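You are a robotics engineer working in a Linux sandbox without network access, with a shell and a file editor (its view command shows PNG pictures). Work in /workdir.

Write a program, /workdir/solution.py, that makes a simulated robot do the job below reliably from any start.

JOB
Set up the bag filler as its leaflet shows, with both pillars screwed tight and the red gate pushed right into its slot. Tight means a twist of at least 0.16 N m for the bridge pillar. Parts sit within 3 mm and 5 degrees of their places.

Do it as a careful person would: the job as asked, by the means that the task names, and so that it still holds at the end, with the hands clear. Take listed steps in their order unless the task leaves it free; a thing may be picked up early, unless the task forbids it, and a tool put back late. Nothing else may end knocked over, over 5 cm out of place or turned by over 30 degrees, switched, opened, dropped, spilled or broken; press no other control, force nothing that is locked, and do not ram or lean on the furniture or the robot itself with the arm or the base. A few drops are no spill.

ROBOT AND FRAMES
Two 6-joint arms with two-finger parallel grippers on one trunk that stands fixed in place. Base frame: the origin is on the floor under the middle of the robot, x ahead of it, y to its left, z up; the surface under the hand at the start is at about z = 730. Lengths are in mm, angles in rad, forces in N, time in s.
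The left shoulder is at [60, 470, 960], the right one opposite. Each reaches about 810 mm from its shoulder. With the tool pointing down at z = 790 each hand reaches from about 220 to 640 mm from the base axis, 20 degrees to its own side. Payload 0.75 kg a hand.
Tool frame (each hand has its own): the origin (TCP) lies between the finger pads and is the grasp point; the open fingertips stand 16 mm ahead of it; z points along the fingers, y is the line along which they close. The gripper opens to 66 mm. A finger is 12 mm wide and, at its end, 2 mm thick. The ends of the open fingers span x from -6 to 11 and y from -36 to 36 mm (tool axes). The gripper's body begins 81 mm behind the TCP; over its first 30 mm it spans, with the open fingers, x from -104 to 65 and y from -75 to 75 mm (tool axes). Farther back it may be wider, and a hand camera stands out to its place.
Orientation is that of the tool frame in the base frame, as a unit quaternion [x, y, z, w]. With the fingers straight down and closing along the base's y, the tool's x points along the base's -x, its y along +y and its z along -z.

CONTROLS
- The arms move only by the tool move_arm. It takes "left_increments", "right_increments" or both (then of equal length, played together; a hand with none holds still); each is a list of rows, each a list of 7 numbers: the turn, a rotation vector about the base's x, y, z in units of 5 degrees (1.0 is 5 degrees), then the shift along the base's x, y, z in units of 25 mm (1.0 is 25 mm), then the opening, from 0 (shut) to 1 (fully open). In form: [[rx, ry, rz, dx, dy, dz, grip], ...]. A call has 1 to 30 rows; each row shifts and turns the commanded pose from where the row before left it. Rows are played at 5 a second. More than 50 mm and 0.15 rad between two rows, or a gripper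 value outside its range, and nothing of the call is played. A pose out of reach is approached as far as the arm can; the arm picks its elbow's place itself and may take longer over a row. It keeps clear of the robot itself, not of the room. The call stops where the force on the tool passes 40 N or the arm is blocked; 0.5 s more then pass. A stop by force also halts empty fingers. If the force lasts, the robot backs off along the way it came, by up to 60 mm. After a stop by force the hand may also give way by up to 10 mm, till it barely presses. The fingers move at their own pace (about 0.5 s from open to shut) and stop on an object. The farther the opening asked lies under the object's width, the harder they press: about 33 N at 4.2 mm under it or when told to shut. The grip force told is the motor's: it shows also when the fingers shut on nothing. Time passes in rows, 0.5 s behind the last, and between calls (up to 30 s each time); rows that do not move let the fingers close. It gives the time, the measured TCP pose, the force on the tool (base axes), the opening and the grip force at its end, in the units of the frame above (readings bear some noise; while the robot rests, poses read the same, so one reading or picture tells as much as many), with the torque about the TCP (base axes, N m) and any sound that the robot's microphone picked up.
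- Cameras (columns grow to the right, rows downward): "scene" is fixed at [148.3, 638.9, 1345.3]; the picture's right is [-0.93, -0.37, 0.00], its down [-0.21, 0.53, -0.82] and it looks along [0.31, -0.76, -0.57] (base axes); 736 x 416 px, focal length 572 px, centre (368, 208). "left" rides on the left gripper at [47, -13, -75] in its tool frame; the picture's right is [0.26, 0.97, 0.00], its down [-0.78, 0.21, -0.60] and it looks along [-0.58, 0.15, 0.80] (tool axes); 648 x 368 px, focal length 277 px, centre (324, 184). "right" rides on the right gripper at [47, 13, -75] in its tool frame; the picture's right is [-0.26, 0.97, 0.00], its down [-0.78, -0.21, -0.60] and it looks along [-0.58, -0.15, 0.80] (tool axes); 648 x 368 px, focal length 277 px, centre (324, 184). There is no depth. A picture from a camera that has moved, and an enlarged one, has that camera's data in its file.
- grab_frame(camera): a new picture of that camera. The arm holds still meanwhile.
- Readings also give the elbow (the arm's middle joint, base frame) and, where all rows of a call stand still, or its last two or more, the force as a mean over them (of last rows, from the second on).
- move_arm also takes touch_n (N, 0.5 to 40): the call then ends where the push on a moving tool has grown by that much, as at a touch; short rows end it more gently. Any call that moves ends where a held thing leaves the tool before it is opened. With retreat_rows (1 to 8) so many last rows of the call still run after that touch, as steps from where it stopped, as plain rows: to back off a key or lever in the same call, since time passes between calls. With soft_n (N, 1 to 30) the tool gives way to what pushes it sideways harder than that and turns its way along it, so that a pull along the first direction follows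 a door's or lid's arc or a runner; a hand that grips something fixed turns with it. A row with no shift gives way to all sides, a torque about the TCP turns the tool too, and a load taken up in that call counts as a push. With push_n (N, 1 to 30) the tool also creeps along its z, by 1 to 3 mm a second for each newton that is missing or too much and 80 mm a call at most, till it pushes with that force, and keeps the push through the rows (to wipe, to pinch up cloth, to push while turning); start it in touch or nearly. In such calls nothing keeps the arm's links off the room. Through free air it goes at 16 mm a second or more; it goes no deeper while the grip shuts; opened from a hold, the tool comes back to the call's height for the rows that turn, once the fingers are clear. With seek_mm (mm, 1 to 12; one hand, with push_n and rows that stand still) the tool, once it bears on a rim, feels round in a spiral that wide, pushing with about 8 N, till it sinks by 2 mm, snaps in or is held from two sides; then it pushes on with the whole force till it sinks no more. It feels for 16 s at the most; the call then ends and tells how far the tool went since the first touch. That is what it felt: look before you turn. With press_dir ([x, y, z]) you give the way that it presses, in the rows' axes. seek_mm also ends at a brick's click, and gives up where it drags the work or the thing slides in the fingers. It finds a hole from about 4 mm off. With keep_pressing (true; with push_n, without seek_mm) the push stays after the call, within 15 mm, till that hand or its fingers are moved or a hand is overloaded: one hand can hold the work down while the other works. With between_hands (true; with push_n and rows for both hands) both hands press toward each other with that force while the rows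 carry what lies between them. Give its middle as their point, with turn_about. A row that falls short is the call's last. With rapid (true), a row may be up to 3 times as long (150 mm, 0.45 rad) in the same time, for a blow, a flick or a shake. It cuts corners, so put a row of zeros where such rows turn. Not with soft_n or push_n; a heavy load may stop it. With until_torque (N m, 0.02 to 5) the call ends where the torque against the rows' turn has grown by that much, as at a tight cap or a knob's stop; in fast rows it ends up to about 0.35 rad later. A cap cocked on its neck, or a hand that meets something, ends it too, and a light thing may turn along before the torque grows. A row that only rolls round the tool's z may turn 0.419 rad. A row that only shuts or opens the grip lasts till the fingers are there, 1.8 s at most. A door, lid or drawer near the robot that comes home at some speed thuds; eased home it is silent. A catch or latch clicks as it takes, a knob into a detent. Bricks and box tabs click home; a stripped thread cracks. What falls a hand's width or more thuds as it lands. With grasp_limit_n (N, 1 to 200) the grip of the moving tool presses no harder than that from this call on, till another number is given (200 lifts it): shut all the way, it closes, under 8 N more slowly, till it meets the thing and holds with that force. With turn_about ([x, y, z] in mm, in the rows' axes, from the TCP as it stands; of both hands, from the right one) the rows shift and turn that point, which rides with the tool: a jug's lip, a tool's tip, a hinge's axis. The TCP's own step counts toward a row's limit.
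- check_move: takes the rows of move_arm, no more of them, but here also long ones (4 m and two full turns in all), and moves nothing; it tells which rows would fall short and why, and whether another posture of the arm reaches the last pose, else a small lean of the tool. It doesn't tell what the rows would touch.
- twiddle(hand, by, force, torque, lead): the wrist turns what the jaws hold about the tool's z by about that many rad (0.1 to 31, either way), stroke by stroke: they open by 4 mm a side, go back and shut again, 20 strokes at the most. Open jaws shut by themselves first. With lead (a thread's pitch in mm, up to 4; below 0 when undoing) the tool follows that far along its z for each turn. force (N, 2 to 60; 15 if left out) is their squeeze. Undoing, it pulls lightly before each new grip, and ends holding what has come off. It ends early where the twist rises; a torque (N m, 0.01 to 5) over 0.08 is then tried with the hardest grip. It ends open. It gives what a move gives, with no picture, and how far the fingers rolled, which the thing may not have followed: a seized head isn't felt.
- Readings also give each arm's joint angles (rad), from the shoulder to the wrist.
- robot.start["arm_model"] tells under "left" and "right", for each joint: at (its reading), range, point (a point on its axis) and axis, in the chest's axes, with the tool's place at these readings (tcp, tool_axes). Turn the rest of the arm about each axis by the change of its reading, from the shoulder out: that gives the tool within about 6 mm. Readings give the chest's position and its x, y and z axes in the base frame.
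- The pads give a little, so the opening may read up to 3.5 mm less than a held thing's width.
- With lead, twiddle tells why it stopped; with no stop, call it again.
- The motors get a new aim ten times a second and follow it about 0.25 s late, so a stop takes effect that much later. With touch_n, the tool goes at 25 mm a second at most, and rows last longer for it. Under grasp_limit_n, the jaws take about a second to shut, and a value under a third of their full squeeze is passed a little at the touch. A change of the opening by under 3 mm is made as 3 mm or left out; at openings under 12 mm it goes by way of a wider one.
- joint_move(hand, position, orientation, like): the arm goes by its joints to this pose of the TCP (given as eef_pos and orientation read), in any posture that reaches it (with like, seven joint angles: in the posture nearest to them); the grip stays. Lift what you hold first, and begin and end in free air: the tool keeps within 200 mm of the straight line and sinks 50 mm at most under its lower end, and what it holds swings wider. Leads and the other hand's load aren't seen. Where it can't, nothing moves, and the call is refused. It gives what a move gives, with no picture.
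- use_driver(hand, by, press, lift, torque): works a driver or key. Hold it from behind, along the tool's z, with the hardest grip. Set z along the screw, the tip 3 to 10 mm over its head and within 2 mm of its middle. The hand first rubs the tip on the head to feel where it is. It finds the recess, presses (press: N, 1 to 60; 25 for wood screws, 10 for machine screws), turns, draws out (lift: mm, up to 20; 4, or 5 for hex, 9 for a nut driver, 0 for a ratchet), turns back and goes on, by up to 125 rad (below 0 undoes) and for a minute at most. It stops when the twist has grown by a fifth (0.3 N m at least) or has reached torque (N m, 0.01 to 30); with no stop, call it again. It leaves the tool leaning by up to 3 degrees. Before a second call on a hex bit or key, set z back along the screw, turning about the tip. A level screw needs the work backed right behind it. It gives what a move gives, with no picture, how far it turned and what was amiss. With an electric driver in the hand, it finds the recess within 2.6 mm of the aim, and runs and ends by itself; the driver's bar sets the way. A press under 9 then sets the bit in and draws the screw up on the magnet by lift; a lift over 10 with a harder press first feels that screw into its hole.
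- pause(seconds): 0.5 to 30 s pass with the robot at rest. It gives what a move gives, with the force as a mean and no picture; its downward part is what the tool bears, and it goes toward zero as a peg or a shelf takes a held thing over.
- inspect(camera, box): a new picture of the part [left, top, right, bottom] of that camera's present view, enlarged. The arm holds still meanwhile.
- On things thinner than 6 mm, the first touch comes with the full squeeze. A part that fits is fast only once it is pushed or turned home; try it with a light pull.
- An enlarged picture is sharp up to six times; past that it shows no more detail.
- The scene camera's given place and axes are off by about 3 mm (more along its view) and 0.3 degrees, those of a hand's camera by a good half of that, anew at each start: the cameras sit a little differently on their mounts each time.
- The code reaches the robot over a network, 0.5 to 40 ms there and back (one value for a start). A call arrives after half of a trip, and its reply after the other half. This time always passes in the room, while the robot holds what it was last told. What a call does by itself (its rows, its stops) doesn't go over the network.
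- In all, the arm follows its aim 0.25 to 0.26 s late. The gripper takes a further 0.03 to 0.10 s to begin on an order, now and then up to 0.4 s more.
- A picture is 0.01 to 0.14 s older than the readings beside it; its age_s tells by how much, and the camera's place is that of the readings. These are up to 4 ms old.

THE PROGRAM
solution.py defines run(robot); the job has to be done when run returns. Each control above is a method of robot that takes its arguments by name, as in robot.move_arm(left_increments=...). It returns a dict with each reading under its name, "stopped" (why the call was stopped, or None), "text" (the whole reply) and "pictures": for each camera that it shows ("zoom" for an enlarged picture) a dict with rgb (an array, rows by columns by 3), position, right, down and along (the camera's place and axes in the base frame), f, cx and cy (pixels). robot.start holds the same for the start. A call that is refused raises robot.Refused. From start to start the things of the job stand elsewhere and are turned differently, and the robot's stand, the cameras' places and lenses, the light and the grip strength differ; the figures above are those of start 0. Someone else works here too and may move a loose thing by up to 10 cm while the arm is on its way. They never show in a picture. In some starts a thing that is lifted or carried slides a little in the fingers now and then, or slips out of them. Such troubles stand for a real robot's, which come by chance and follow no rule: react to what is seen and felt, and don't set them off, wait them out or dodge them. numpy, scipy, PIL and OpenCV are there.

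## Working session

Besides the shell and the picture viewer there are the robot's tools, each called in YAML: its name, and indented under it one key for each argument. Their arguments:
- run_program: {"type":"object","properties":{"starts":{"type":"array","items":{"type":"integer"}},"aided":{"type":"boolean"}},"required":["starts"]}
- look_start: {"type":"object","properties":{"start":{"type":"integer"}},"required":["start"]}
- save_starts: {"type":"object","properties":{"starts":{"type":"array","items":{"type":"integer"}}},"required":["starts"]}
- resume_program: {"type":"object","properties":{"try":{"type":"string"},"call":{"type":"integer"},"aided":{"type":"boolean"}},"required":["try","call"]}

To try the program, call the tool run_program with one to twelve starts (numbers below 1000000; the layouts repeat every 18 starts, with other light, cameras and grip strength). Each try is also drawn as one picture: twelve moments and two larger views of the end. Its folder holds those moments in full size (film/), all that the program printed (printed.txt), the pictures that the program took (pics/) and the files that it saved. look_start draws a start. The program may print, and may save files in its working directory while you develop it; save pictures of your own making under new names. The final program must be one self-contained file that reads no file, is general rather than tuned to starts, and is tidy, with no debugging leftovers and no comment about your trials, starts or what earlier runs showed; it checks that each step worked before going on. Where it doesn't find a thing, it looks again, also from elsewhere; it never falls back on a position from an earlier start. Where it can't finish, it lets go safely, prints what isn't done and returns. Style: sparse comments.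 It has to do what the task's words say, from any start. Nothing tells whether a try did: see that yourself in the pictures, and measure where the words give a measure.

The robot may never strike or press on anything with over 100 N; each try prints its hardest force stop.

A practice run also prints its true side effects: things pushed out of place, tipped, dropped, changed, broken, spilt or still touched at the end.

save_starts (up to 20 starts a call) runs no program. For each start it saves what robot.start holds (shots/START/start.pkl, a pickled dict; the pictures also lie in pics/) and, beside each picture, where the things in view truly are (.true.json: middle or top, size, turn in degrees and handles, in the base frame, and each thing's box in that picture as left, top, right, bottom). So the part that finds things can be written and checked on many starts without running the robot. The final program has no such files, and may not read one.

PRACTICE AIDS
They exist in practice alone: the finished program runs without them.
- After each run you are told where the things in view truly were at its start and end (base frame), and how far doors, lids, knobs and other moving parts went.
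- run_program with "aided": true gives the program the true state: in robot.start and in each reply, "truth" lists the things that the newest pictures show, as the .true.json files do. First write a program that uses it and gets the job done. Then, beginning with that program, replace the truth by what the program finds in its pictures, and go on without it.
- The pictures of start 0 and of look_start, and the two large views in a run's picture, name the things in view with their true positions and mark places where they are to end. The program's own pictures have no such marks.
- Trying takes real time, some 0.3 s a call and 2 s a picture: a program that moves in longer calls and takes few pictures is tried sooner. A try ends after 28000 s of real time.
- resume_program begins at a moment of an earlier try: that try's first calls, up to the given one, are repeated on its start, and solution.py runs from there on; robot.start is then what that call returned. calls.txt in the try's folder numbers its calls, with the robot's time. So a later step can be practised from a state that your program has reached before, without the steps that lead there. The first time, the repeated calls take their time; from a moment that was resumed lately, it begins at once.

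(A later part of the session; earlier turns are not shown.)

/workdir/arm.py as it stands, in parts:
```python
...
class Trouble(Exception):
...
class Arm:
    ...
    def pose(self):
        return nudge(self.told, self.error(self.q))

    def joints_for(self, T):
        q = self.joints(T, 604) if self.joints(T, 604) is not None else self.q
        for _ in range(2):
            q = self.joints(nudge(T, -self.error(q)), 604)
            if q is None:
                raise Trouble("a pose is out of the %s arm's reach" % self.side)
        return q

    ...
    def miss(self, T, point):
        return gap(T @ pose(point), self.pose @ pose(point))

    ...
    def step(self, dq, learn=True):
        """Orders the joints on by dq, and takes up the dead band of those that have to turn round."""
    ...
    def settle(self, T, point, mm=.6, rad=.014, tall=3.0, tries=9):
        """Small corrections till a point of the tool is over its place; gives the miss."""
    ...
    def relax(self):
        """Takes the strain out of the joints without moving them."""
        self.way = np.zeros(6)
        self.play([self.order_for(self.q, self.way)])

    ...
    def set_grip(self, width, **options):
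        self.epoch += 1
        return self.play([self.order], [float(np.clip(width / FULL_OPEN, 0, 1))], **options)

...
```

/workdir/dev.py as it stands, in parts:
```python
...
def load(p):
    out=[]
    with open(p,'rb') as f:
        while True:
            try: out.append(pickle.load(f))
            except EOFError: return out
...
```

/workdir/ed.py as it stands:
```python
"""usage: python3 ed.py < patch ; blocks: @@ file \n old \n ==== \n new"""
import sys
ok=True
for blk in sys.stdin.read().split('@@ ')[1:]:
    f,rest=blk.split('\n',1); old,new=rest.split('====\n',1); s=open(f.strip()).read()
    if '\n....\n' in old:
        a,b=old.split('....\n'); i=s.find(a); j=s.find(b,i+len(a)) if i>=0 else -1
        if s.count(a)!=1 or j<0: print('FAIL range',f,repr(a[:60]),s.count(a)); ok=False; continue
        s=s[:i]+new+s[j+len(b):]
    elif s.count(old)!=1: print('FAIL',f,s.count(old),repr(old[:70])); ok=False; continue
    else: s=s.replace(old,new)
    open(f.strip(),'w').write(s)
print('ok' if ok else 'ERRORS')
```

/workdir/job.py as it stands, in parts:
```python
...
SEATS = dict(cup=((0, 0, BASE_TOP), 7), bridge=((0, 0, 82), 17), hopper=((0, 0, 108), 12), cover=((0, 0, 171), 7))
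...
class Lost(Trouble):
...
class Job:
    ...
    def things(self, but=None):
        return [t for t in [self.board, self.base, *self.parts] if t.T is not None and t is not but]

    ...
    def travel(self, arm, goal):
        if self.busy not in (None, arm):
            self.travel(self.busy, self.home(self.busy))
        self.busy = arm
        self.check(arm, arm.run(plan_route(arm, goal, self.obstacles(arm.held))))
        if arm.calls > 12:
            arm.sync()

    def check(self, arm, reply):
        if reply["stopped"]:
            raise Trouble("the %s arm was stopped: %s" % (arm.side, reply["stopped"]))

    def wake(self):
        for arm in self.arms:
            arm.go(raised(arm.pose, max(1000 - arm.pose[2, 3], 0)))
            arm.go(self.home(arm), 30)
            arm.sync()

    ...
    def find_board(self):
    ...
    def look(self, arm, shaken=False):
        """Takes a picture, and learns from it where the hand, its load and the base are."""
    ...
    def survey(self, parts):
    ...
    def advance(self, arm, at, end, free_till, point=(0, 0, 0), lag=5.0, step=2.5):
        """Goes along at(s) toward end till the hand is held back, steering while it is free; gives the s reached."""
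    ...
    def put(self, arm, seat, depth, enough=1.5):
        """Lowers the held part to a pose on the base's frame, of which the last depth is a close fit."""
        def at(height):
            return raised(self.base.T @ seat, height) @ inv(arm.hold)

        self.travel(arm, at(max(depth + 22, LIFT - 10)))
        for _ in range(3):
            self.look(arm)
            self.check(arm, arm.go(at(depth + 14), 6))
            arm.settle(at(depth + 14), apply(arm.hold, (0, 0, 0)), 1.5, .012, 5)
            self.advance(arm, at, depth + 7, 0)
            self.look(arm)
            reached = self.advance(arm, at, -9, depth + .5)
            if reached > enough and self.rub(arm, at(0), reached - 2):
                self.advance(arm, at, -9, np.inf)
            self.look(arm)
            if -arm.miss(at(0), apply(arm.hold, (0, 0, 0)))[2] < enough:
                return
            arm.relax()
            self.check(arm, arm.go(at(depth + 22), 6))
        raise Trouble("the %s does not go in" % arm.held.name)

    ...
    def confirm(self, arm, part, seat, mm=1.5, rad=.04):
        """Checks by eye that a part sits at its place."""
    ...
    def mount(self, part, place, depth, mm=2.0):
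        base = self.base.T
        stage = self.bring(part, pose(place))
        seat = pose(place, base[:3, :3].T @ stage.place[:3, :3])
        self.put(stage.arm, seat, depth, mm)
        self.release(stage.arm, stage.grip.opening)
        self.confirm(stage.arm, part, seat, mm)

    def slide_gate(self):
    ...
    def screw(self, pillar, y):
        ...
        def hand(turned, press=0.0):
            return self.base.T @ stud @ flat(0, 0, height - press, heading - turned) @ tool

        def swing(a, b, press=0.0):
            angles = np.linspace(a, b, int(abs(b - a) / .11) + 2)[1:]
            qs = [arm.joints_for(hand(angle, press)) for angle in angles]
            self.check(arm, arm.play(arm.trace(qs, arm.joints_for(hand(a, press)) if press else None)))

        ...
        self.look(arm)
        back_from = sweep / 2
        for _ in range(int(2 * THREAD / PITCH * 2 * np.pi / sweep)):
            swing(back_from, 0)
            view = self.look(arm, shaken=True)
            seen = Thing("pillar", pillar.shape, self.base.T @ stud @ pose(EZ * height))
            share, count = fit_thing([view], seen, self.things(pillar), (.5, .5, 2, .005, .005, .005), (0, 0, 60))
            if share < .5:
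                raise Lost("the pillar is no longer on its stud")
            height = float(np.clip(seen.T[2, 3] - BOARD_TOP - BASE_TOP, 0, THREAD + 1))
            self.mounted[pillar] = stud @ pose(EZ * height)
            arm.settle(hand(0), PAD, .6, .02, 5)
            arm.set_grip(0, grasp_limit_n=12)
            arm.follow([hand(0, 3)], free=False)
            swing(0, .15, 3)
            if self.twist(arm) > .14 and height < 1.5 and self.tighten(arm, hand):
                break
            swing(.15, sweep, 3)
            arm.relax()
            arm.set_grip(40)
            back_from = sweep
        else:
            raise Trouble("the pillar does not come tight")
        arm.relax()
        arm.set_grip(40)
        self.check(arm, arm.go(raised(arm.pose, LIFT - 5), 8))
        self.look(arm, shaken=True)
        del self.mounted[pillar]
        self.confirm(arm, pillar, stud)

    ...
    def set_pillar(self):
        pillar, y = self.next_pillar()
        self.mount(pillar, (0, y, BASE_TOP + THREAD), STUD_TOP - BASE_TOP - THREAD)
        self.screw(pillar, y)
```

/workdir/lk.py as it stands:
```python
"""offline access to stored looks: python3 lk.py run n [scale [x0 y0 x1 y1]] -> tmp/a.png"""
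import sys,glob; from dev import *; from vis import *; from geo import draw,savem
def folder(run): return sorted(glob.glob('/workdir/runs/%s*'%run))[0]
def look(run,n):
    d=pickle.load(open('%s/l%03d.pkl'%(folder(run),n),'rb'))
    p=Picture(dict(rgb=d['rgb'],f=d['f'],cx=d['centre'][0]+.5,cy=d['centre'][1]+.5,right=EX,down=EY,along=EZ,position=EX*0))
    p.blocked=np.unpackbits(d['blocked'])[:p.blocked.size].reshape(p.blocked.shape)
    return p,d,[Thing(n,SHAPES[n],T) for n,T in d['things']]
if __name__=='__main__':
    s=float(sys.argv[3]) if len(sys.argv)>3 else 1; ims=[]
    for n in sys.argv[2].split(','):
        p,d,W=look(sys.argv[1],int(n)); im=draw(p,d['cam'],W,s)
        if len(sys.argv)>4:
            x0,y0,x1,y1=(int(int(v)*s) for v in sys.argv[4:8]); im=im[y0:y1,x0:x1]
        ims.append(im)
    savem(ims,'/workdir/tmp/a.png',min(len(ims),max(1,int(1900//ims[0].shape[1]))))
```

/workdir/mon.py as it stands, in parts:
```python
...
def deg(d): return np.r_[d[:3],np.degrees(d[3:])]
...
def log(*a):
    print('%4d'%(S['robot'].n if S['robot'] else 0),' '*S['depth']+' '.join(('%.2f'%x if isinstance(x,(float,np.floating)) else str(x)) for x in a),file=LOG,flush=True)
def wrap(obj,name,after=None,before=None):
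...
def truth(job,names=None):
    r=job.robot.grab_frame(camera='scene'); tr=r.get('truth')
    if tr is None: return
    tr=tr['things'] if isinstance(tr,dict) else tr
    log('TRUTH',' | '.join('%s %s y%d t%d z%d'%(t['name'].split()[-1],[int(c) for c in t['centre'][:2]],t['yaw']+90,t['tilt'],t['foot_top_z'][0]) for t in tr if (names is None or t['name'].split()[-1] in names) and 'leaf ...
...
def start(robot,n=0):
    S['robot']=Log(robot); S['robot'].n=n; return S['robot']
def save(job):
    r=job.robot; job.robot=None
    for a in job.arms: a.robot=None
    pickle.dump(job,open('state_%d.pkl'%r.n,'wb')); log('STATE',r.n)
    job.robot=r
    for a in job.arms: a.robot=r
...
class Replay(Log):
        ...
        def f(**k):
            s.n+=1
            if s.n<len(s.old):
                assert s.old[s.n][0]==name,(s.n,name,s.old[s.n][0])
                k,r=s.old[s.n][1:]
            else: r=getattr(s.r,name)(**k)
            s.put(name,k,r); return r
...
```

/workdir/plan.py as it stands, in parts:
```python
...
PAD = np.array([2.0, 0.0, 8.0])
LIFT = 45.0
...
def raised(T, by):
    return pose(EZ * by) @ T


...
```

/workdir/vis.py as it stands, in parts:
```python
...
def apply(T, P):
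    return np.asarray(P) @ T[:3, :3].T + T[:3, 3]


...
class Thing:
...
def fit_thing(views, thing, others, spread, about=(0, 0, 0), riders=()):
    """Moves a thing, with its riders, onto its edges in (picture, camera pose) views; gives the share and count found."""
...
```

```bash
cd /workdir && python3 ed.py <<'EOF'
@@ job.py
    def rub(self, arm, goal, enough):
....
        raise Trouble("the %s does not go in" % arm.held.name)
====
    def put(self, arm, seat, depth, enough=1.5):
        """Lowers the held part to a pose on the base's frame, of which the last depth is a close fit."""
        def at(height):
            return pose((*offset, height)) @ self.base.T @ seat @ inv(arm.hold)

        def foot():
            return apply(arm.hold, (0, 0, 0))

        offset = 0, 0
        self.travel(arm, at(max(depth + 22, LIFT - 10)))
        self.look(arm)
        for offset in OFFSETS:
            self.check(arm, arm.go(at(depth + 14), 6))
            arm.settle(at(depth + 14), foot(), 1.5, .012, 5)
            self.advance(arm, at, depth + 8, 0)
            self.look(arm)
            self.advance(arm, at, -9, depth + .5)
            self.look(arm)
            if -arm.miss(at(0), foot())[2] < enough:
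                return
            arm.relax()
        raise Trouble("the %s does not go in" % arm.held.name)
@@ job.py
COARSE, FINE = (14, 9, 6, 4, 2.5), (6, 4, 2.5)
====
OFFSETS = [(0, 0), (0, 0), (.7, 0), (-.7, 0), (0, .7), (0, -.7), (0, 0), (1, 1), (-1, -1), (1, -1), (-1, 1)]
COARSE, FINE = (14, 9, 6, 4, 2.5), (6, 4, 2.5)
@@ job.py
        back_from = sweep / 2
....
        return False
====
        turned, wanted = 0.0, TIGHT
        while True:
            swing(sweep if turned else sweep / 2, 0)
            height = self.pillar_height(arm, pillar, stud, height)
            arm.settle(hand(0), PAD, 1, .02, 5)
            if height < .5 or turned > THREAD / PITCH * 2 * np.pi:
                twist = self.tighten(arm, hand, wanted)
                if twist >= wanted:
                    break
                wanted = max(wanted - .02 * (twist > SEATED), TIGHT - .06)
                arm.settle(hand(0), PAD, 1, .02, 5)
            if turned > 1.7 * THREAD / PITCH * 2 * np.pi:
                raise Trouble("the pillar does not come tight")
            # A light grip slips on a seated pillar instead of dragging the base round.
            arm.set_grip(0, grasp_limit_n=12)
            swing(0, sweep, 3)
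            arm.relax()
            arm.set_grip(40)
            turned += sweep
        self.check(arm, arm.go(raised(arm.pose, LIFT - 5), 8))
        self.look(arm, shaken=True)
        del self.mounted[pillar]
        self.confirm(arm, pillar, stud)

    def pillar_height(self, arm, pillar, stud, guess):
        view = self.look(arm, shaken=True)
        seen = Thing("pillar", pillar.shape, self.base.T @ stud @ pose(EZ * guess))
        share, count = fit_thing([view], seen, self.things(pillar), (.5, .5, 2, .005, .005, .005), (0, 0, 60))
        if share < .5:
            raise Lost("the pillar is no longer on its stud")
        height = float(np.clip(seen.T[2, 3] - BOARD_TOP - BASE_TOP, 0, THREAD + 1))
        self.mounted[pillar] = stud @ pose(EZ * height)
        return height

    def tighten(self, arm, hand, wanted):
        """Turns a little with the full grip; gives the twist that the pillar stood."""
        arm.set_grip(0, grasp_limit_n=200)
        twists, best, last = [0.0], 0.0, arm.joints_for(hand(0))
        for k in range(1, 16):
            q = arm.joints_for(hand(k * .012, min(k, 3)))
            self.check(arm, arm.step(q - last, learn=False))
            twists.append(self.twist(arm))
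            best, last = max(best, np.mean(twists[-2:])), q
            if best >= wanted or (k > 5 and best < SEATED):
                break
        arm.relax()
        arm.set_grip(40)
        return best
@@ job.py
PITCH, THREAD = 1.25, 5.4
====
PITCH, THREAD = 1.25, 5.4
SEATED, TIGHT = .12, .28
@@ mon.py
wrap(Job,'rub',lambda st,r,job,arm,*c,**k: log('rub',r,deg(gap(arm.pose,st)),'F',arm.force),lambda job,arm,*a,**k:arm.pose)
wrap(Job,'twist',lambda st,r,job,arm: log('twist',r,'F',arm.force,'M',arm.moment))
====
tws=[]
wrap(Job,'twist',lambda st,r,job,arm: tws.append(r))
wrap(Job,'tighten',lambda st,r,job,arm,*a: (log('TIGHTEN',r,np.array(tws)),tws.clear()))
wrap(Job,'pillar_height',lambda st,r,*a: log('height',r))
@@ mon.py
for n in('put','release','screw','survey','tighten'): wrap(Job,n,None,lambda *a,n=n,**k: log(n.upper()))
====
for n in('put','release','screw','survey'): wrap(Job,n,None,lambda *a,n=n,**k: log(n.upper()))
EOF
cat > full.py <<'EOF'
import sys; sys.path.insert(0,'/workdir')
from mon import *
def run(robot):
    job=Job(start(robot))
    try:
        job.wake(); job.find_board(); job.survey(job.parts); truth(job); save(job)
        job.set_pillar(); save(job)
        job.set_pillar(); save(job)
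        job.mount(job.cup,*SEATS['cup']); save(job)
        job.mount(job.bridge,*SEATS['bridge']); save(job)
        job.slide_gate(); save(job)
        job.mount(job.hopper,*SEATS['hopper']); save(job)
        job.mount(job.cover,*SEATS['cover']); save(job)
    except: log(traceback.format_exc())
    truth(job)
EOF
cp full.py solution.py
cat > br.sh <<'EOF'
#!/bin/bash
# brief view of runs: br.sh 032
for d in /workdir/runs/$1*; do [ -f $d/mon.txt ] || continue; echo "=== $(basename $d) $(tail -1 $d/mon.txt | cut -c1-5)"; grep -E "${2:-STROKES|TIGHTEN|confirm|!!|PICK|\*\*|RECOVER|Not done}" $d/mon.txt | grep -v 'r=f(' | sed 's/  */ /g' | cut -c1-${3:-150}; done
EOF
chmod +x br.sh
```

```text
ok
```

run_program:
  starts: [1,4,7,0]
  aided: true

```text
start 1: the program ran to its end; ended at 882 s after 744 calls; force stops 0; side effects: filler gate is still touched; picture: runs/032_start1/film.png
truly, at the start (base frame, mm): catch cup middle [401.0, 70.0, 758.0], turned -46.0 degrees; hopper bridge middle [362.0, -74.0, 759.0], turned -4.0 degrees; slide gate middle [406.0, 178.0, 763.0], turned -90.0 degrees; button hopper middle [540.0, -240.0, 782.0], turned -90.0 degrees; hopper cover middle [358.0, -227.0, 754.0], turned 60.0 degrees; bridge pillar middle [550.0, 165.0, 788.0], turned -90.0 degrees; bridge pillar middle [550.0, 105.0, 788.0], turned -90.0 degrees; filler board middle [450.0, -50.0, 744.0], turned -90.0 degrees; filler base middle [510.0, -50.0, 753.0], turned -90.0 degrees
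truly, at the end (base frame, mm): catch cup middle [511.0, -49.0, 774.0], turned -80.0 degrees; hopper bridge middle [506.0, -50.0, 840.0], turned -90.0 degrees; slide gate middle [439.0, -50.0, 855.0], turned -90.0 degrees; button hopper middle [541.0, -240.0, 782.0], turned -90.0 degrees; hopper cover middle [359.0, -227.0, 754.0], turned 60.0 degrees; bridge pillar middle [511.0, -118.0, 805.0], turned -131.0 degrees; bridge pillar middle [511.0, 18.0, 805.0], turned -113.0 degrees; filler board middle [451.0, -50.0, 744.0], turned -90.0 degrees; filler base middle [511.0, -50.0, 753.0], turned -90.0 degrees; bag filler leaflet middle [770.0, -55.0, 863.0], turned -87.0 degrees

start 4: the program ran to its end; ended at 928 s after 814 calls; force stops 0; side effects: filler cup is still touched; picture: runs/032_start4/film.png
truly, at the start (base frame, mm): catch cup middle [420.0, 153.0, 758.0], turned -90.0 degrees; hopper bridge middle [370.0, 0.0, 760.0], turned -90.0 degrees; slide gate middle [406.0, 228.0, 763.0], turned -90.0 degrees; button hopper middle [540.0, -190.0, 782.0], turned -90.0 degrees; hopper cover middle [379.0, -180.0, 754.0], turned 103.0 degrees; bridge pillar middle [550.0, 215.0, 788.0], turned -90.0 degrees; bridge pillar middle [550.0, 155.0, 788.0], turned -90.0 degrees; filler board middle [450.0, 0.0, 744.0], turned -90.0 degrees; filler base middle [510.0, 0.0, 753.0], turned -90.0 degrees
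truly, at the end (base frame, mm): catch cup middle [511.0, 0.0, 777.0], turned -135.0 degrees; hopper bridge middle [371.0, 0.0, 760.0], turned -90.0 degrees; slide gate middle [407.0, 228.0, 763.0], turned -90.0 degrees; button hopper middle [541.0, -190.0, 782.0], turned -90.0 degrees; hopper cover middle [380.0, -180.0, 754.0], turned 103.0 degrees; bridge pillar middle [512.0, 67.0, 805.0], turned -108.0 degrees; bridge pillar middle [512.0, -69.0, 805.0], turned -167.0 degrees; filler base middle [512.0, -1.0, 753.0], turned -90.0 degrees; filler board middle [451.0, 0.0, 744.0], turned -90.0 degrees; bag filler leaflet middle [769.0, 24.0, 863.0], turned -102.0 degrees

start 7: the program ran to its end; ended at 309 s after 210 calls; force stops 0; side effects: filler pillar0 is still touched; picture: runs/032_start7/film.png
truly, at the start (base frame, mm): catch cup middle [422.0, -5.0, 758.0], turned -90.0 degrees; hopper bridge middle [320.0, -150.0, 760.0], turned -90.0 degrees; slide gate middle [356.0, 78.0, 763.0], turned -90.0 degrees; button hopper middle [490.0, -340.0, 782.0], turned -90.0 degrees; hopper cover middle [337.0, -355.0, 754.0], turned -49.0 degrees; bridge pillar middle [500.0, 65.0, 788.0], turned -90.0 degrees; bridge pillar middle [500.0, 5.0, 788.0], turned -90.0 degrees; filler base middle [460.0, -150.0, 753.0], turned -90.0 degrees; filler board middle [400.0, -150.0, 744.0], turned -90.0 degrees; bag filler leaflet middle [700.0, -56.0, 863.0], turned -96.0 degrees
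truly, at the end (base frame, mm): catch cup middle [368.0, -135.0, 758.0], turned -91.0 degrees; hopper bridge middle [265.0, -279.0, 760.0], turned -90.0 degrees; slide gate middle [302.0, -51.0, 763.0], turned -90.0 degrees; button hopper middle [434.0, -471.0, 782.0], turned -90.0 degrees; hopper cover middle [281.0, -484.0, 754.0], turned -49.0 degrees; bridge pillar middle [457.0, -78.0, 799.0], turned -116.0 degrees; bridge pillar middle [405.0, -348.0, 805.0], turned -102.0 degrees; filler base middle [406.0, -280.0, 753.0], turned -90.0 degrees; bag filler leaflet middle [700.0, -56.0, 863.0], turned -96.0 degrees; filler board middle [345.0, -280.0, 744.0], turned -90.0 degrees

start 0: the program ran to its end; ended at 805 s after 584 calls; force stops 0; side effects: none; picture: runs/032_start0/film.png
truly, at the start (base frame, mm): catch cup middle [342.0, 103.0, 758.0], turned 18.0 degrees; hopper bridge middle [320.0, -50.0, 760.0], turned -90.0 degrees; slide gate middle [356.0, 178.0, 763.0], turned -90.0 degrees; button hopper middle [490.0, -240.0, 782.0], turned -90.0 degrees; hopper cover middle [329.0, -230.0, 754.0], turned -117.0 degrees; bridge pillar middle [500.0, 165.0, 788.0], turned -90.0 degrees; bridge pillar middle [500.0, 105.0, 788.0], turned -90.0 degrees; filler base middle [460.0, -50.0, 753.0], turned -90.0 degrees; filler board middle [400.0, -50.0, 744.0], turned -90.0 degrees; bag filler leaflet middle [686.0, -122.0, 863.0], turned -89.0 degrees
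truly, at the end (base frame, mm): catch cup middle [342.0, 103.0, 758.0], turned 18.0 degrees; hopper bridge middle [320.0, -50.0, 760.0], turned -90.0 degrees; slide gate middle [356.0, 178.0, 763.0], turned -90.0 degrees; button hopper middle [490.0, -240.0, 782.0], turned -90.0 degrees; hopper cover middle [329.0, -230.0, 754.0], turned -117.0 degrees; bridge pillar middle [460.0, -118.0, 805.0], turned -114.0 degrees; bridge pillar middle [461.0, 18.0, 805.0], turned -106.0 degrees; filler base middle [461.0, -50.0, 753.0], turned -90.0 degrees; filler board middle [400.0, -50.0, 744.0], turned -90.0 degrees; bag filler leaflet middle [686.0, -122.0, 863.0], turned -89.0 degrees
```

```bash
cd /workdir && ./br.sh 032
```

```text
=== 032_start0  584 
 20 PICK pillar left t0 w24 az-48>-60 to [282. 60. 739.] cost 0.0
 48 PICK pillar right t6 w24 az71>47 to [ 457. -116. 760.] cost 0.1
 87 confirm pillar [ 0.17 0.11 -0.31 0.14 -0.2 0. ] pillar 0.84/133
 88 STROKES right 0 126.89 170.00
 162 TIGHTEN 0.07 [0.02 0.07 0.05 0.05 0.08 0.05]
 180 TIGHTEN 0.28 [0.04 0.16 0.26 0.29 0.27]
 183 confirm pillar [ 0.09 -0.28 0.23 0.37 0.06 0. ] pillar 0.88/131
 184 PICK pillar left t12 w24 az-36>-48 to [457. 21. 760.] cost 0.3
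 222 confirm pillar [ 0.19 -0.34 -0.45 0.1 -0.06 0. ] pillar 0.83/129
 223 STROKES left 12 6.60 110.00
 343 TIGHTEN 0.05 [ 0.05 0.04 0.03 0.02 0. -0.06]
 374 TIGHTEN 0.21 [0.09 0.14 0.16 0.13 0.13 0.17 0.22 0.17 0.26 0.16 0.14 0.28 0.15 0.18 0.19]
 395 TIGHTEN 0.10 [ 0.04 0.12 0.09 -0.02 0.06 0.06]
 412 TIGHTEN 0.05 [0. 0.08 0. 0.02 0.04 0.06]
 431 TIGHTEN 0.08 [0.07 0.09 0.02 0.06 0.02 0.08]
 452 TIGHTEN 0.12 [0.1 0.13 0.08 0.04 0.04 0.07]
 470 TIGHTEN 0.11 [0.04 0.11 0.1 0.03 0.04 0.06]
 489 TIGHTEN 0.10 [ 0.1 0.09 0.07 0.03 -0.02 0.05]
 507 TIGHTEN 0.09 [0.06 0.09 0.09 0.05 0.02 0.12]
 524 TIGHTEN 0.09 [ 0.08 0.09 -0.06 0.02 0.06 0.03]
 541 TIGHTEN 0.06 [ 0.01 0.04 0.07 0.04 0.05 -0.01]
 563 TIGHTEN 0.09 [0.04 0.12 0.07 0.02 0.02 0.09]
 581 TIGHTEN 0.08 [0.06 0.07 0.08 0.02 0.04 0.02]
 583 !! screw Trouble the pillar does not come tight
=== 032_start1  744 
 20 PICK pillar left t6 w24 az-36>-48 to [344. 40. 739.] cost 0.1
 60 PICK pillar right t6 w24 az59>35 to [ 519. -117. 760.] cost 0.1
 96 confirm pillar [-0.02 0.02 -0.02 0.1 -0.1 0. ] pillar 0.95/148
 97 STROKES right 0 122.89 170.00
 179 TIGHTEN 0.04 [ 0.02 0.02 0.06 -0. 0.01 0.04]
 199 TIGHTEN 0.07 [ 0.04 0.05 0.08 -0.01 0.06 0.08]
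 218 TIGHTEN 0.29 [0.17 0.26 0.25 0.26 0.27 0.28 0.3 ]
 221 confirm pillar [ 0.2 -0.7 -0.32 0. 0.08 0. ] pillar 0.97/142
 222 PICK pillar left t18 w24 az-36>-48 to [519. 20. 760.] cost 0.8
 252 confirm pillar [ 1.06 -0.56 -0.54 -0.25 -0.35 0. ] pillar 0.78/118
 253 STROKES left 20 -9.15 70.00
 422 TIGHTEN 0.00 [ 0.01 -0.04 -0.1 -0.11 -0.02 -0.13]
 442 TIGHTEN 0.00 [-0.03 -0.13 -0.11 -0.17 -0.01 -0.1 ]
 468 TIGHTEN 0.25 [0.01 0.13 0.13 0.11 0.09 0.1 0.06 0.13 0.11 0.21 0.21 0.27 0.23 0.23 0.23]
 494 TIGHTEN 0.27 [0.06 0.19 0.18 0.16 0.18 0.2 0.23 0.22 0.23 0.26 0.23 0.29 0.26]
 497 confirm pillar [ 0.14 0.1 -0.09 0.11 -0.05 0. ] pillar 0.94/134
 498 PICK cup right t18 w2 az60>35 to [518. -49. 755.] cost 0.7
 546 confirm cup [ 0.1 0.6 0.39 0.12 -0.15 0. ] cup 0.96/137
 547 PICK bridge right t18 w46 az176>89 to [518. -49. 821.] cost 2.7
 599 confirm bridge [ 0.65 -0.14 0.32 0.19 -0.15 0.02] bridge 0.86/231
 600 PICK gate left t0 w24 az0>0 to [382. 39. 739.] cost 0.9
 633 PICK gate right t6 w24 az0>0 to [501. -49. 842.] cost 1.4
=== 032_start4  814 
 20 PICK pillar left t42 w24 az36>-47 to [515. -66. 760.] cost 3.9
 66 confirm pillar [-0.65 0.46 0.25 0.12 0.17 -0. ] pillar 0.98/114
 67 STROKES right 16 86.53 90.00
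 214 TIGHTEN 0.26 [0.15 0.12 0.1 0.15 0.18 0.12 0.15 0.19 0.14 0.18 0.17 0.21 0.22 0.3 0.15]
 236 TIGHTEN 0.26 [0.05 0.21 0.26 0.21 0.24 0.27 0.25]
 239 confirm pillar [ 0.26 1.04 0.21 0.58 -0.26 -0. ] pillar 0.94/137
 240 PICK pillar left t12 w24 az-23>-47 to [515. 69. 760.] cost 0.3
 281 confirm pillar [-0.37 0.38 -0.1 -0.01 0.19 -0. ] pillar 0.86/141
 282 STROKES left 12 3.13 100.00
 424 TIGHTEN 0.05 [0.02 0.06 0.05 0.06 0.05 0. ]
 453 TIGHTEN 0.27 [0.13 0.17 0.15 0.23 0.24 0.28 0.26 0.25 0.25 0.25 0.28 0.24 0.25 0.27 0.22]
 470 TIGHTEN 0.10 [0.1 0.06 0.09 0.08 0.12 0.07]
 489 TIGHTEN 0.09 [0.09 0.1 0.03 0.09 0.04 0.11]
 507 TIGHTEN 0.11 [ 0.13 0.1 -0.04 0.05 0.07 0.04]
 528 TIGHTEN 0.10 [0.05 0.11 0. 0.03 0.12 0.09]
 544 TIGHTEN 0.10 [ 0.09 0.11 -0.01 0.09 0.1 0.08]
 564 TIGHTEN 0.11 [0.1 0.12 0.1 0.07 0.07 0.14]
 581 TIGHTEN 0.09 [0.1 0.08 0. 0.07 0.04 0.1 ]
 598 TIGHTEN 0.11 [0.04 0.1 0.1 0.03 0.09 0.13]
 625 TIGHTEN 0.27 [0.11 0.13 0.11 0.04 0.06 0.11 0.06 0.1 0.16 0.2 0.2 0.15 0.21 0.27 0.28]
 628 confirm pillar [-0.02 0.01 0.48 0.05 0.16 0. ] pillar 0.90/139
 629 PICK cup left t30 w2 az12>-35 to [516. 2. 755.] cost 3.4
 813 !! put Trouble the cup does not go in
=== 032_start7  210 
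 20 PICK pillar right t18 w24 az48>24 to [ 466. -220. 760.] cost 0.9
 57 confirm pillar [ 0.54 0.23 -0.42 0.24 -0.51 0. ] pillar 0.93/138
 58 STROKES right 0 116.41 170.00
 128 TIGHTEN 0.05 [0.01 0.03 0.03 0.04 0.06 0.01]
 145 TIGHTEN 0.04 [0.01 0.03 0. 0.01 0.06 0.02]
 161 TIGHTEN 0.30 [0.04 0.19 0.29 0.31]
 164 confirm pillar [-0.15 -0.55 0.3 0.28 0.13 0. ] pillar 0.90/143
 165 PICK pillar left t36 w24 az-23>-59 to [466. -83. 760.] cost 2.6
 209 !! look Lost the pillar is not in the hand
 209 !! put Lost the pillar is not in the hand
```

```bash
cd /workdir && awk '$1>=164' runs/032_start7/mon.txt | cut -c1-200 | head -40; echo; awk '$1>=655' runs/032_start1/mon.txt | cut -c1-230 | head -50; tail -12 runs/032_start1/mon.txt | cut -c1-150
```

```text
 164   look 29 r [ 463.  -218.7  862.6] surp [-0.06 -0.02  0.1  -0.    0.   -0.  ] base [-0.01  0.01  0.  ] cam 0.89/207 base 0.88/176
 164  confirm pillar [-0.15 -0.55  0.3   0.28  0.13  0.  ] pillar 0.90/143
 165  TRUTH pillar [500, 65] y0 t0 z739 | pillar [461, -218] y-12 t0 z755 | base [460, -150] y0 t0 z739
 165 STATE 165
 165 PICK pillar left t36 w24 az-23>-59 to [466. -83. 760.] cost 2.6
 169   look 30 l [442.   91.7 895.5] surp [ 0.92 -0.28 -0.71 -0.11 -0.07  0.3 ] base [-0.06 -0.06 -0.  ] cam 0.88/155 base 0.77/65
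 169  watch pillar [505.8   63.32 738.43] moved [ 0.35  0.19 -0.38 -0.    0.    0.  ] pillar 0.90/87
 170  grip 44 44.10 0.10 shift [-0.01 -1.47  0.77  0.15  0.04 -0.47]
 172   look 31 l [501.4  65.5 851.9] surp [-0.27  0.26  0.41  0.04 -0.11  0.01] base [ 0.02 -0.01  0.  ] cam 1.00/97 base 1.00/32
 172  watch pillar [505.65  63.27 738.41] moved [-0.15 -0.06 -0.02  0.    0.   -0.  ] pillar 0.96/106
 172  settle 0 [ 1.51 -0.98  1.13 -0.2  -0.29 -0.03]
 174   look 32 l [503.1  63.7 809.6] surp [-0.12 -0.65  0.39  0.09  0.05  0.07] base [0. 0. 0.] cam 0.97/143 base 0.91/29
 174  watch pillar [505.58  63.26 738.74] moved [-0.07 -0.    0.34  0.   -0.   -0.  ] pillar 0.93/170
 181  settle 7 [ 0.11 -0.49  0.61  0.02 -0.1   0.07]
 182  grip 0 22.80 32.10 shift [ 0.14 -0.11  0.68 -0.1   0.13 -0.05]
 184  look 33 l [502.3  65.  841.4] surp [-0.19  0.07 -0.24  0.01 -0.01 -0.02] base [ 0.03 -0.02  0.01] pillar 0.77/61 pillar 0.91/70 cam 1.00/107 base 1.00/31 hold [-0.87  0.04 -5.1  -0.04 -0.95  0.0
 184 PUT
 187  look 34 l [499.  -43.6 839.9] surp [0. 0. 0. 0. 0. 0.] base [0. 0. 0.] pillar 0.53/43 pillar 0.76/57 cam 0.10/28 cam 0.22/65 base 0.08/22 hold [-0.25 -0.08 -7.33 -0.4   8.3   0.35]
 197  settle 9 [ -0.35  11.7  -14.12   1.79   1.07   0.35]
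 203  advance 6 to 14.60 reached 27.14 off [ 0.04 -3.45  0.   -0.14 -0.41  0.27] F [ 5.2 -8.7  6.5]
 204  look 35 l [466.7 -86.7 851.3] surp [0. 0. 0. 0. 0. 0.] base [0. 0. 0.] pillar 0.33/24 pillar 0.63/46 cam 0.16/49 cam 0.19/57 base 0.14/15 hold [ 1.16 -0.24 -8.85 -0.2  14.99 -0.12]
 208  advance 4 to -9 reached 24.06 off [ 2.6  -6.84 -0.29  2.93  2.14  0.45] F [-3.5  2.8  8.8]
 209   !! look Lost the pillar is not in the hand
 209  !! put Lost the pillar is not in the hand
 209 Traceback (most recent call last):
  File "solution.py", line 8, in run
    job.set_pillar(); save(job)
    ~~~~~~~~~~~~~~^^
  File "/workdir/job.py", line 396, in set_pillar
    self.mount(pillar, (0, y, BASE_TOP + THREAD), STUD_TOP - BASE_TOP - THREAD)
    ~~~~~~~~~~^^^^^^^^^^^^^^^^^^^^^^^^^^^^^^^^^^^^^^^^^^^^^^^^^^^^^^^^^^^^^^^^^
  File "/workdir/job.py", line 274, in mount
    self.put(stage.arm, seat, depth, mm)
    ~~~~~~~~^^^^^^^^^^^^^^^^^^^^^^^^^^^^
  File "/workdir/mon.py", line 17, in g
    try: r=f(*a,**k)
           ~^^^^^^^^
  File "/workdir/job.py", line 230, in put
    self.look(arm)
    ~~~~~~~~~^^^^^

 657 advance 6 to -0.50 reached -3.88 off [-1.91 -2.08 -0.96  0.51 -0.73  0.33] F [-2.7 -3.8  2.8]
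 658 look 108 r [418.7 -55.6 863.6] surp [ 0.27 -0.04  0.2   0.06 -0.04 -0.01] base [-0.35  0.06  0.04] gate 0.79/44 gate 0.79/44 cam 0.73/190 base 0.70/122 hold [-0.53 -0.14  0.81  0.09 10.09  0.34]
 669 advance 3 to -12 reached 41.04 off [ 0.68  4.78  0.45 -1.39  1.62  0.28] F [-10.7 -11.7  -1.7]
 672 look 109 r [413.8 -50.  865. ] surp [-0.01 -0.   -0.16 -0.01  0.    0.02] base [ 0.13  0.03 -0.  ] gate 0.79/44 gate 0.79/44 cam 0.91/224 base 0.86/141 hold [-0.32 -0.11  0.42 -0.17  8.3   0.16]
 674 look 110 r [421.2 -53.4 881.1] surp [ 0.03 -0.03  0.08  0.   -0.02  0.01] base [-0.31  0.05 -0.  ] gate 0.79/44 gate 0.79/44 cam 0.93/215 base 0.85/145 hold [-0.26 -0.11  0.41 -0.14  8.22  0.22]
 674 settle 0 [-0.56 -0.61 -1.18 -0.2   0.5   0.34]
 681 advance 7 to -0.50 reached -1.45 off [-0.47 -0.39 -0.29  0.3  -0.21 -0.06] F [1.3 2.5 5.4]
 682 look 111 r [420.4 -54.7 865.9] surp [-0.04 -0.04  0.02 -0.01  0.    0.  ] base [ 0.19  0.14 -0.02] gate 0.79/44 gate 0.79/44 cam 0.69/155 base 0.61/103 hold [-0.27 -0.12  0.33 -0.2   8.19  0.21]
 693 advance 3 to -12 reached 41.06 off [ 0.87  5.78  1.98 -1.46  2.08  0.29] F [-8.3 -7.2 -0.9]
 696 look 112 r [413.8 -47.9 864.2] surp [-0.02  0.05  0.01  0.01 -0.01  0.01] base [-0.02 -0.12  0.04] gate 0.79/44 gate 0.79/44 cam 0.88/197 base 0.86/143 hold [-0.21 -0.12  0.18 -0.32  7.71  0.15]
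 698 look 113 r [421.4 -51.7 882.3] surp [-0.04  0.02 -0.05  0.   -0.    0.  ] base [ 0.26 -0.06  0.02] gate 0.79/44 gate 0.79/44 cam 0.94/205 base 0.87/151 hold [-0.17 -0.13  0.15 -0.25  7.6   0.18]
 698 settle 0 [-0.04 -0.71 -2.48  0.09  0.46 -0.02]
 703 advance 5 to -0.50 reached -1.23 off [-1.58 -1.87 -0.64  0.18 -0.51  0.14] F [-2.8 -2.4  5.5]
 704 look 114 r [420.1 -54.2 865.5] surp [ 0.04 -0.02  0.02 -0.   -0.    0.01] base [-0.24  0.06 -0.03] gate 0.79/44 gate 0.79/44 cam 0.67/155 base 0.60/104 hold [-0.2  -0.12  0.19 -0.33  7.69  0.19]
 715 advance 3 to -12 reached 41.44 off [ 0.73  4.26 -0.86 -1.09  1.74  0.99] F [-10.   -9.1   0. ]
 718 look 115 r [413.4 -49.6 864.6] surp [-0.02  0.02  0.   -0.01 -0.   -0.  ] base [0.01 0.   0.02] gate 0.79/45 gate 0.79/45 cam 0.89/192 base 0.88/143 hold [ 0.02 -0.08 -0.34 -0.6   5.46 -0.06]
 720 look 116 r [422.7 -53.5 879.9] surp [-0.01 -0.03  0.01 -0.   -0.01 -0.01] base [-0.04  0.14  0.02] gate 0.79/45 gate 0.79/45 cam 0.93/190 base 0.84/136 hold [ 0.03 -0.06 -0.25 -0.63  5.31  0.03]
 724 settle 4 [ 0.07 -0.17  0.97  0.15 -0.23 -0.1 ]
 729 advance 5 to -0.50 reached -0.89 off [-0.63 -0.18 -0.1   0.26 -0.06 -0.03] F [-2.7 -2.7  4.3]
 730 look 117 r [421.3 -53.3 866. ] surp [-0.01 -0.01  0.01 -0.01  0.   -0.01] base [ 0.08  0.1  -0.02] gate 0.79/45 gate 0.79/45 cam 0.71/146 base 0.63/105 hold [ 0.01 -0.07 -0.27 -0.63  5.39 -0.01]
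 741 advance 3 to -12 reached 41.29 off [ 0.77  6.83  1.8  -1.68  1.88  0.52] F [-9.1 -6.6  0.1]
 743 Traceback (most recent call last):
  File "solution.py", line 11, in run
    job.slide_gate(); save(job)
    ~~~~~~~~~~~~~~^^
  File "/workdir/job.py", line 309, in slide_gate
    raise Trouble("the gate does not go into its slot")
arm.Trouble: the gate does not go into its slot
 744 TRUTH cup [511, -49] y10 t0 z755 | bridge [506, -50] y0 t0 z821 | gate [439, -50] y0 t2 z842 | hopper [541, -240] y0 t0 z747 | cover [359, -227] y150 t0 z739 | pillar [511, -118] y-41 t0 z755 | pillar [511, 18] y-23 t0 z755 |
 729 advance 5 to -0.50 reached -0.89 off [-0.63 -0.18 -0.1   0.26 -0.06 -0.03] F [-2.7 -2.7  4.3]
 730 look 117 r [421.3 -53.3 866. ] surp [-0.01 -0.01  0.01 -0.01  0.   -0.01] base [ 0.08  0.1  -0.02] gate 0.79/45 gate 0.79/45 cam 0.71/146 base 0.
 741 advance 3 to -12 reached 41.29 off [ 0.77  6.83  1.8  -1.68  1.88  0.52] F [-9.1 -6.6  0.1]
 743 Traceback (most recent call last):
  File "solution.py", line 11, in run
    job.slide_gate(); save(job)
    ~~~~~~~~~~~~~~^^
  File "/workdir/job.py", line 309, in slide_gate
    raise Trouble("the gate does not go into its slot")
arm.Trouble: the gate does not go into its slot

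 744 TRUTH cup [511, -49] y10 t0 z755 | bridge [506, -50] y0 t0 z821 | gate [439, -50] y0 t2 z842 | hopper [541, -240] y0 t0 z747 | cover [359, -227] 
```

View /workdir/runs/032_start7/film.png

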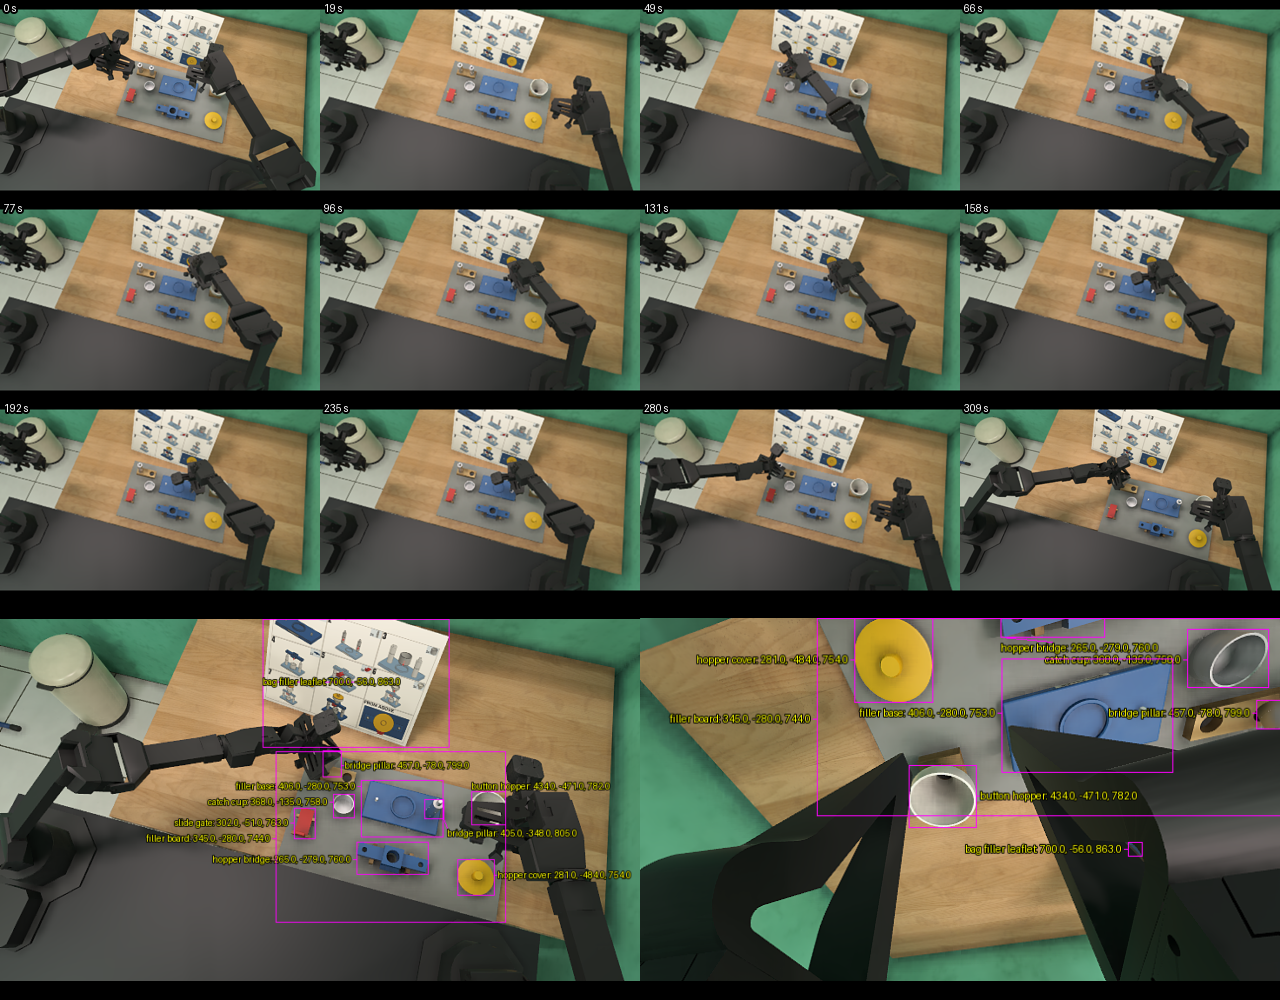

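```bash
cd /workdir && python3 - <<'EOF'
from dev import *
L=load('/workdir/runs/032_start7/log.pkl')
for i in range(172,190):
    n,k,r=L[i]
    tr=[(t['name'][-6:],t['centre'],t['tilt'],t['foot_top_z']) for t in r.get('truth',[]) if 'pillar' in t['name'] or 'board' in t['name']] if n=='grab_frame' else ''
    print(i,n,r['t'],np.array(r['left_eef_pos']),r['left_grip_width'],r['left_gripper_force'],r['left_force'],len(k.get('left_increments',[])),r.get('sound'),tr)
EOF
python3 lk.py 032_start7 32,33,34 1
```

```text
Traceback (most recent call last):
  File "<stdin>", line 6, in <module>
KeyError: 't'
```

View /workdir/tmp/a.png

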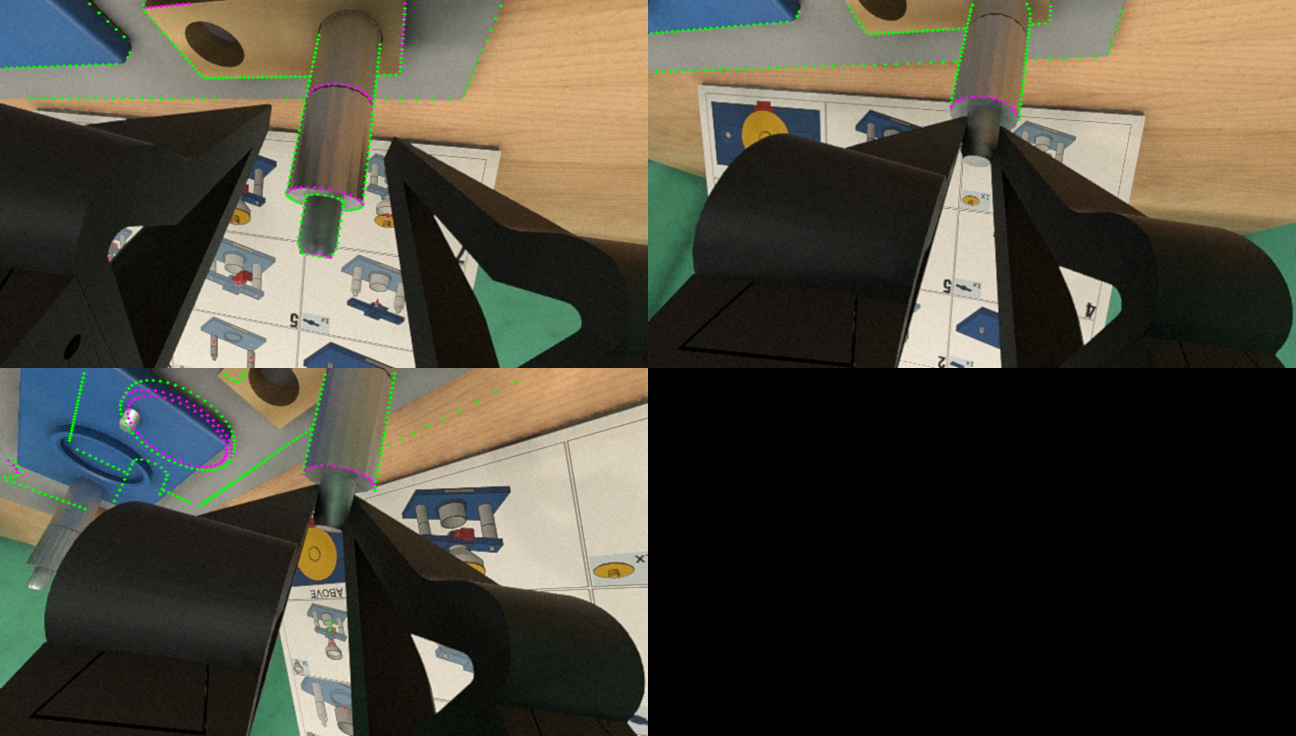

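```bash
cd /workdir && python3 - <<'EOF'
from dev import *
L=load('/workdir/runs/032_start7/log.pkl')
for i in range(180,190):
    n,k,r=L[i]
    if n=='grab_frame':
        print(i,[(t['name'][-6:],t['centre'],t['tilt'],t['foot_top_z']) for t in r.get('truth',[]) if 'pillar' in t['name'] or 'board' in t['name']]); continue
    print(i,n,r['t'],np.array(r['left_eef_pos']),r['left_grip_width'],r['left_gripper_force'],r['left_force'],r['left_moment'],len(k.get('left_increments',[])),r.get('sound'),r['stopped'])
print(L[183][2]['text'])
EOF
```

```text
180 move_arm 284.1 [496.1  69.  805.6] 44.1 0.0 [0.7, -1.2, -5.5] [-0.1, -0.1, -0.13] 1 None None
181 move_arm 284.8 [497.2  68.7 807.3] 44.1 0.1 [3.1, -3.9, -4.5] [0.14, 0.11, 0.11] 1 None None
182 move_arm 285.7 [497.3  68.6 808. ] 22.8 32.1 [1.3, -1.9, 0.7] [0.02, -0.11, -0.07] 1 None None
183 move_arm 287.8 [497.2  68.6 841.1] 10.8 32.2 [1.0, -0.7, -0.4] [-0.22, -0.24, -0.1] 8 None None
184 [('pillar', [499.0, 66.0, 790.0], 0, [740.0, 839.0]), ('pillar', [461.0, -218.0, 805.0], 0, [755.0, 854.0]), (' board', [400.0, -150.0, 744.0], 0, [730.0, 759.0])]
185 move_arm 290.6 [494.1 -38.7 839. ] 11.0 31.8 [-10.9, 25.3, -2.4] [0.14, -0.29, 0.12] 10 None None
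186 joint_move 291.3 [494.1 -39.9 838.9] 11.0 32.2 [-13.4, 26.5, 1.7] [0.23, -0.24, 0.08] 0 None None
187 [('pillar', [488.0, -31.0, 790.0], 18, [738.0, 842.0]), ('pillar', [432.0, -301.0, 805.0], 0, [755.0, 854.0]), (' board', [375.0, -231.0, 744.0], 0, [730.0, 759.0])]
188 move_arm 294.4 [497.3 -45.6 837.4] 11.0 31.7 [10.3, 0.7, -0.2] [0.42, 0.01, -0.03] 11 None None
189 move_arm 295.1 [474.4 -66.2 837.9] 11.0 31.9 [2.4, 7.3, -6.9] [0.31, 0.01, 0.02] 1 None None
t: 287.8
left_eef_pos: [497.2, 68.6, 841.1]
left_orientation: [0.179, 0.936, -0.067, 0.296]
left_force: [1.0, -0.7, -0.4]
left_moment: [-0.22, -0.24, -0.1]
left_grip_width: 10.8
left_gripper_force: 32.2
left_joint angles: [0.82, 0.656, 0.0, 1.466, -0.501, 0.496, 0.82]
left_elbow: [217.1, 302.0, 1161.0]
right_eef_pos: [290.7, -404.7, 1012.2]
right_orientation: [-0.009, 1.0, 0.025, 0.013]
right_force: [1.6, -0.6, -0.7]
right_moment: [0.06, -0.08, -0.02]
right_grip_width: 39.7
right_gripper_force: 0.1
right_joint angles: [0.241, -0.407, 0.0, 2.136, 0.044, 1.377, 0.213]
right_elbow: [-2.1, -484.9, 1258.8]
left joints allow a turn about the tool's z of: [3.84, -2.269]
chest position: [-0.2, 0.1, 960.0]
chest axes: [[1.0, 0.0, 0.0], [0.0, 1.0, 0.0], [0.0, 0.0, 1.0]]
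```

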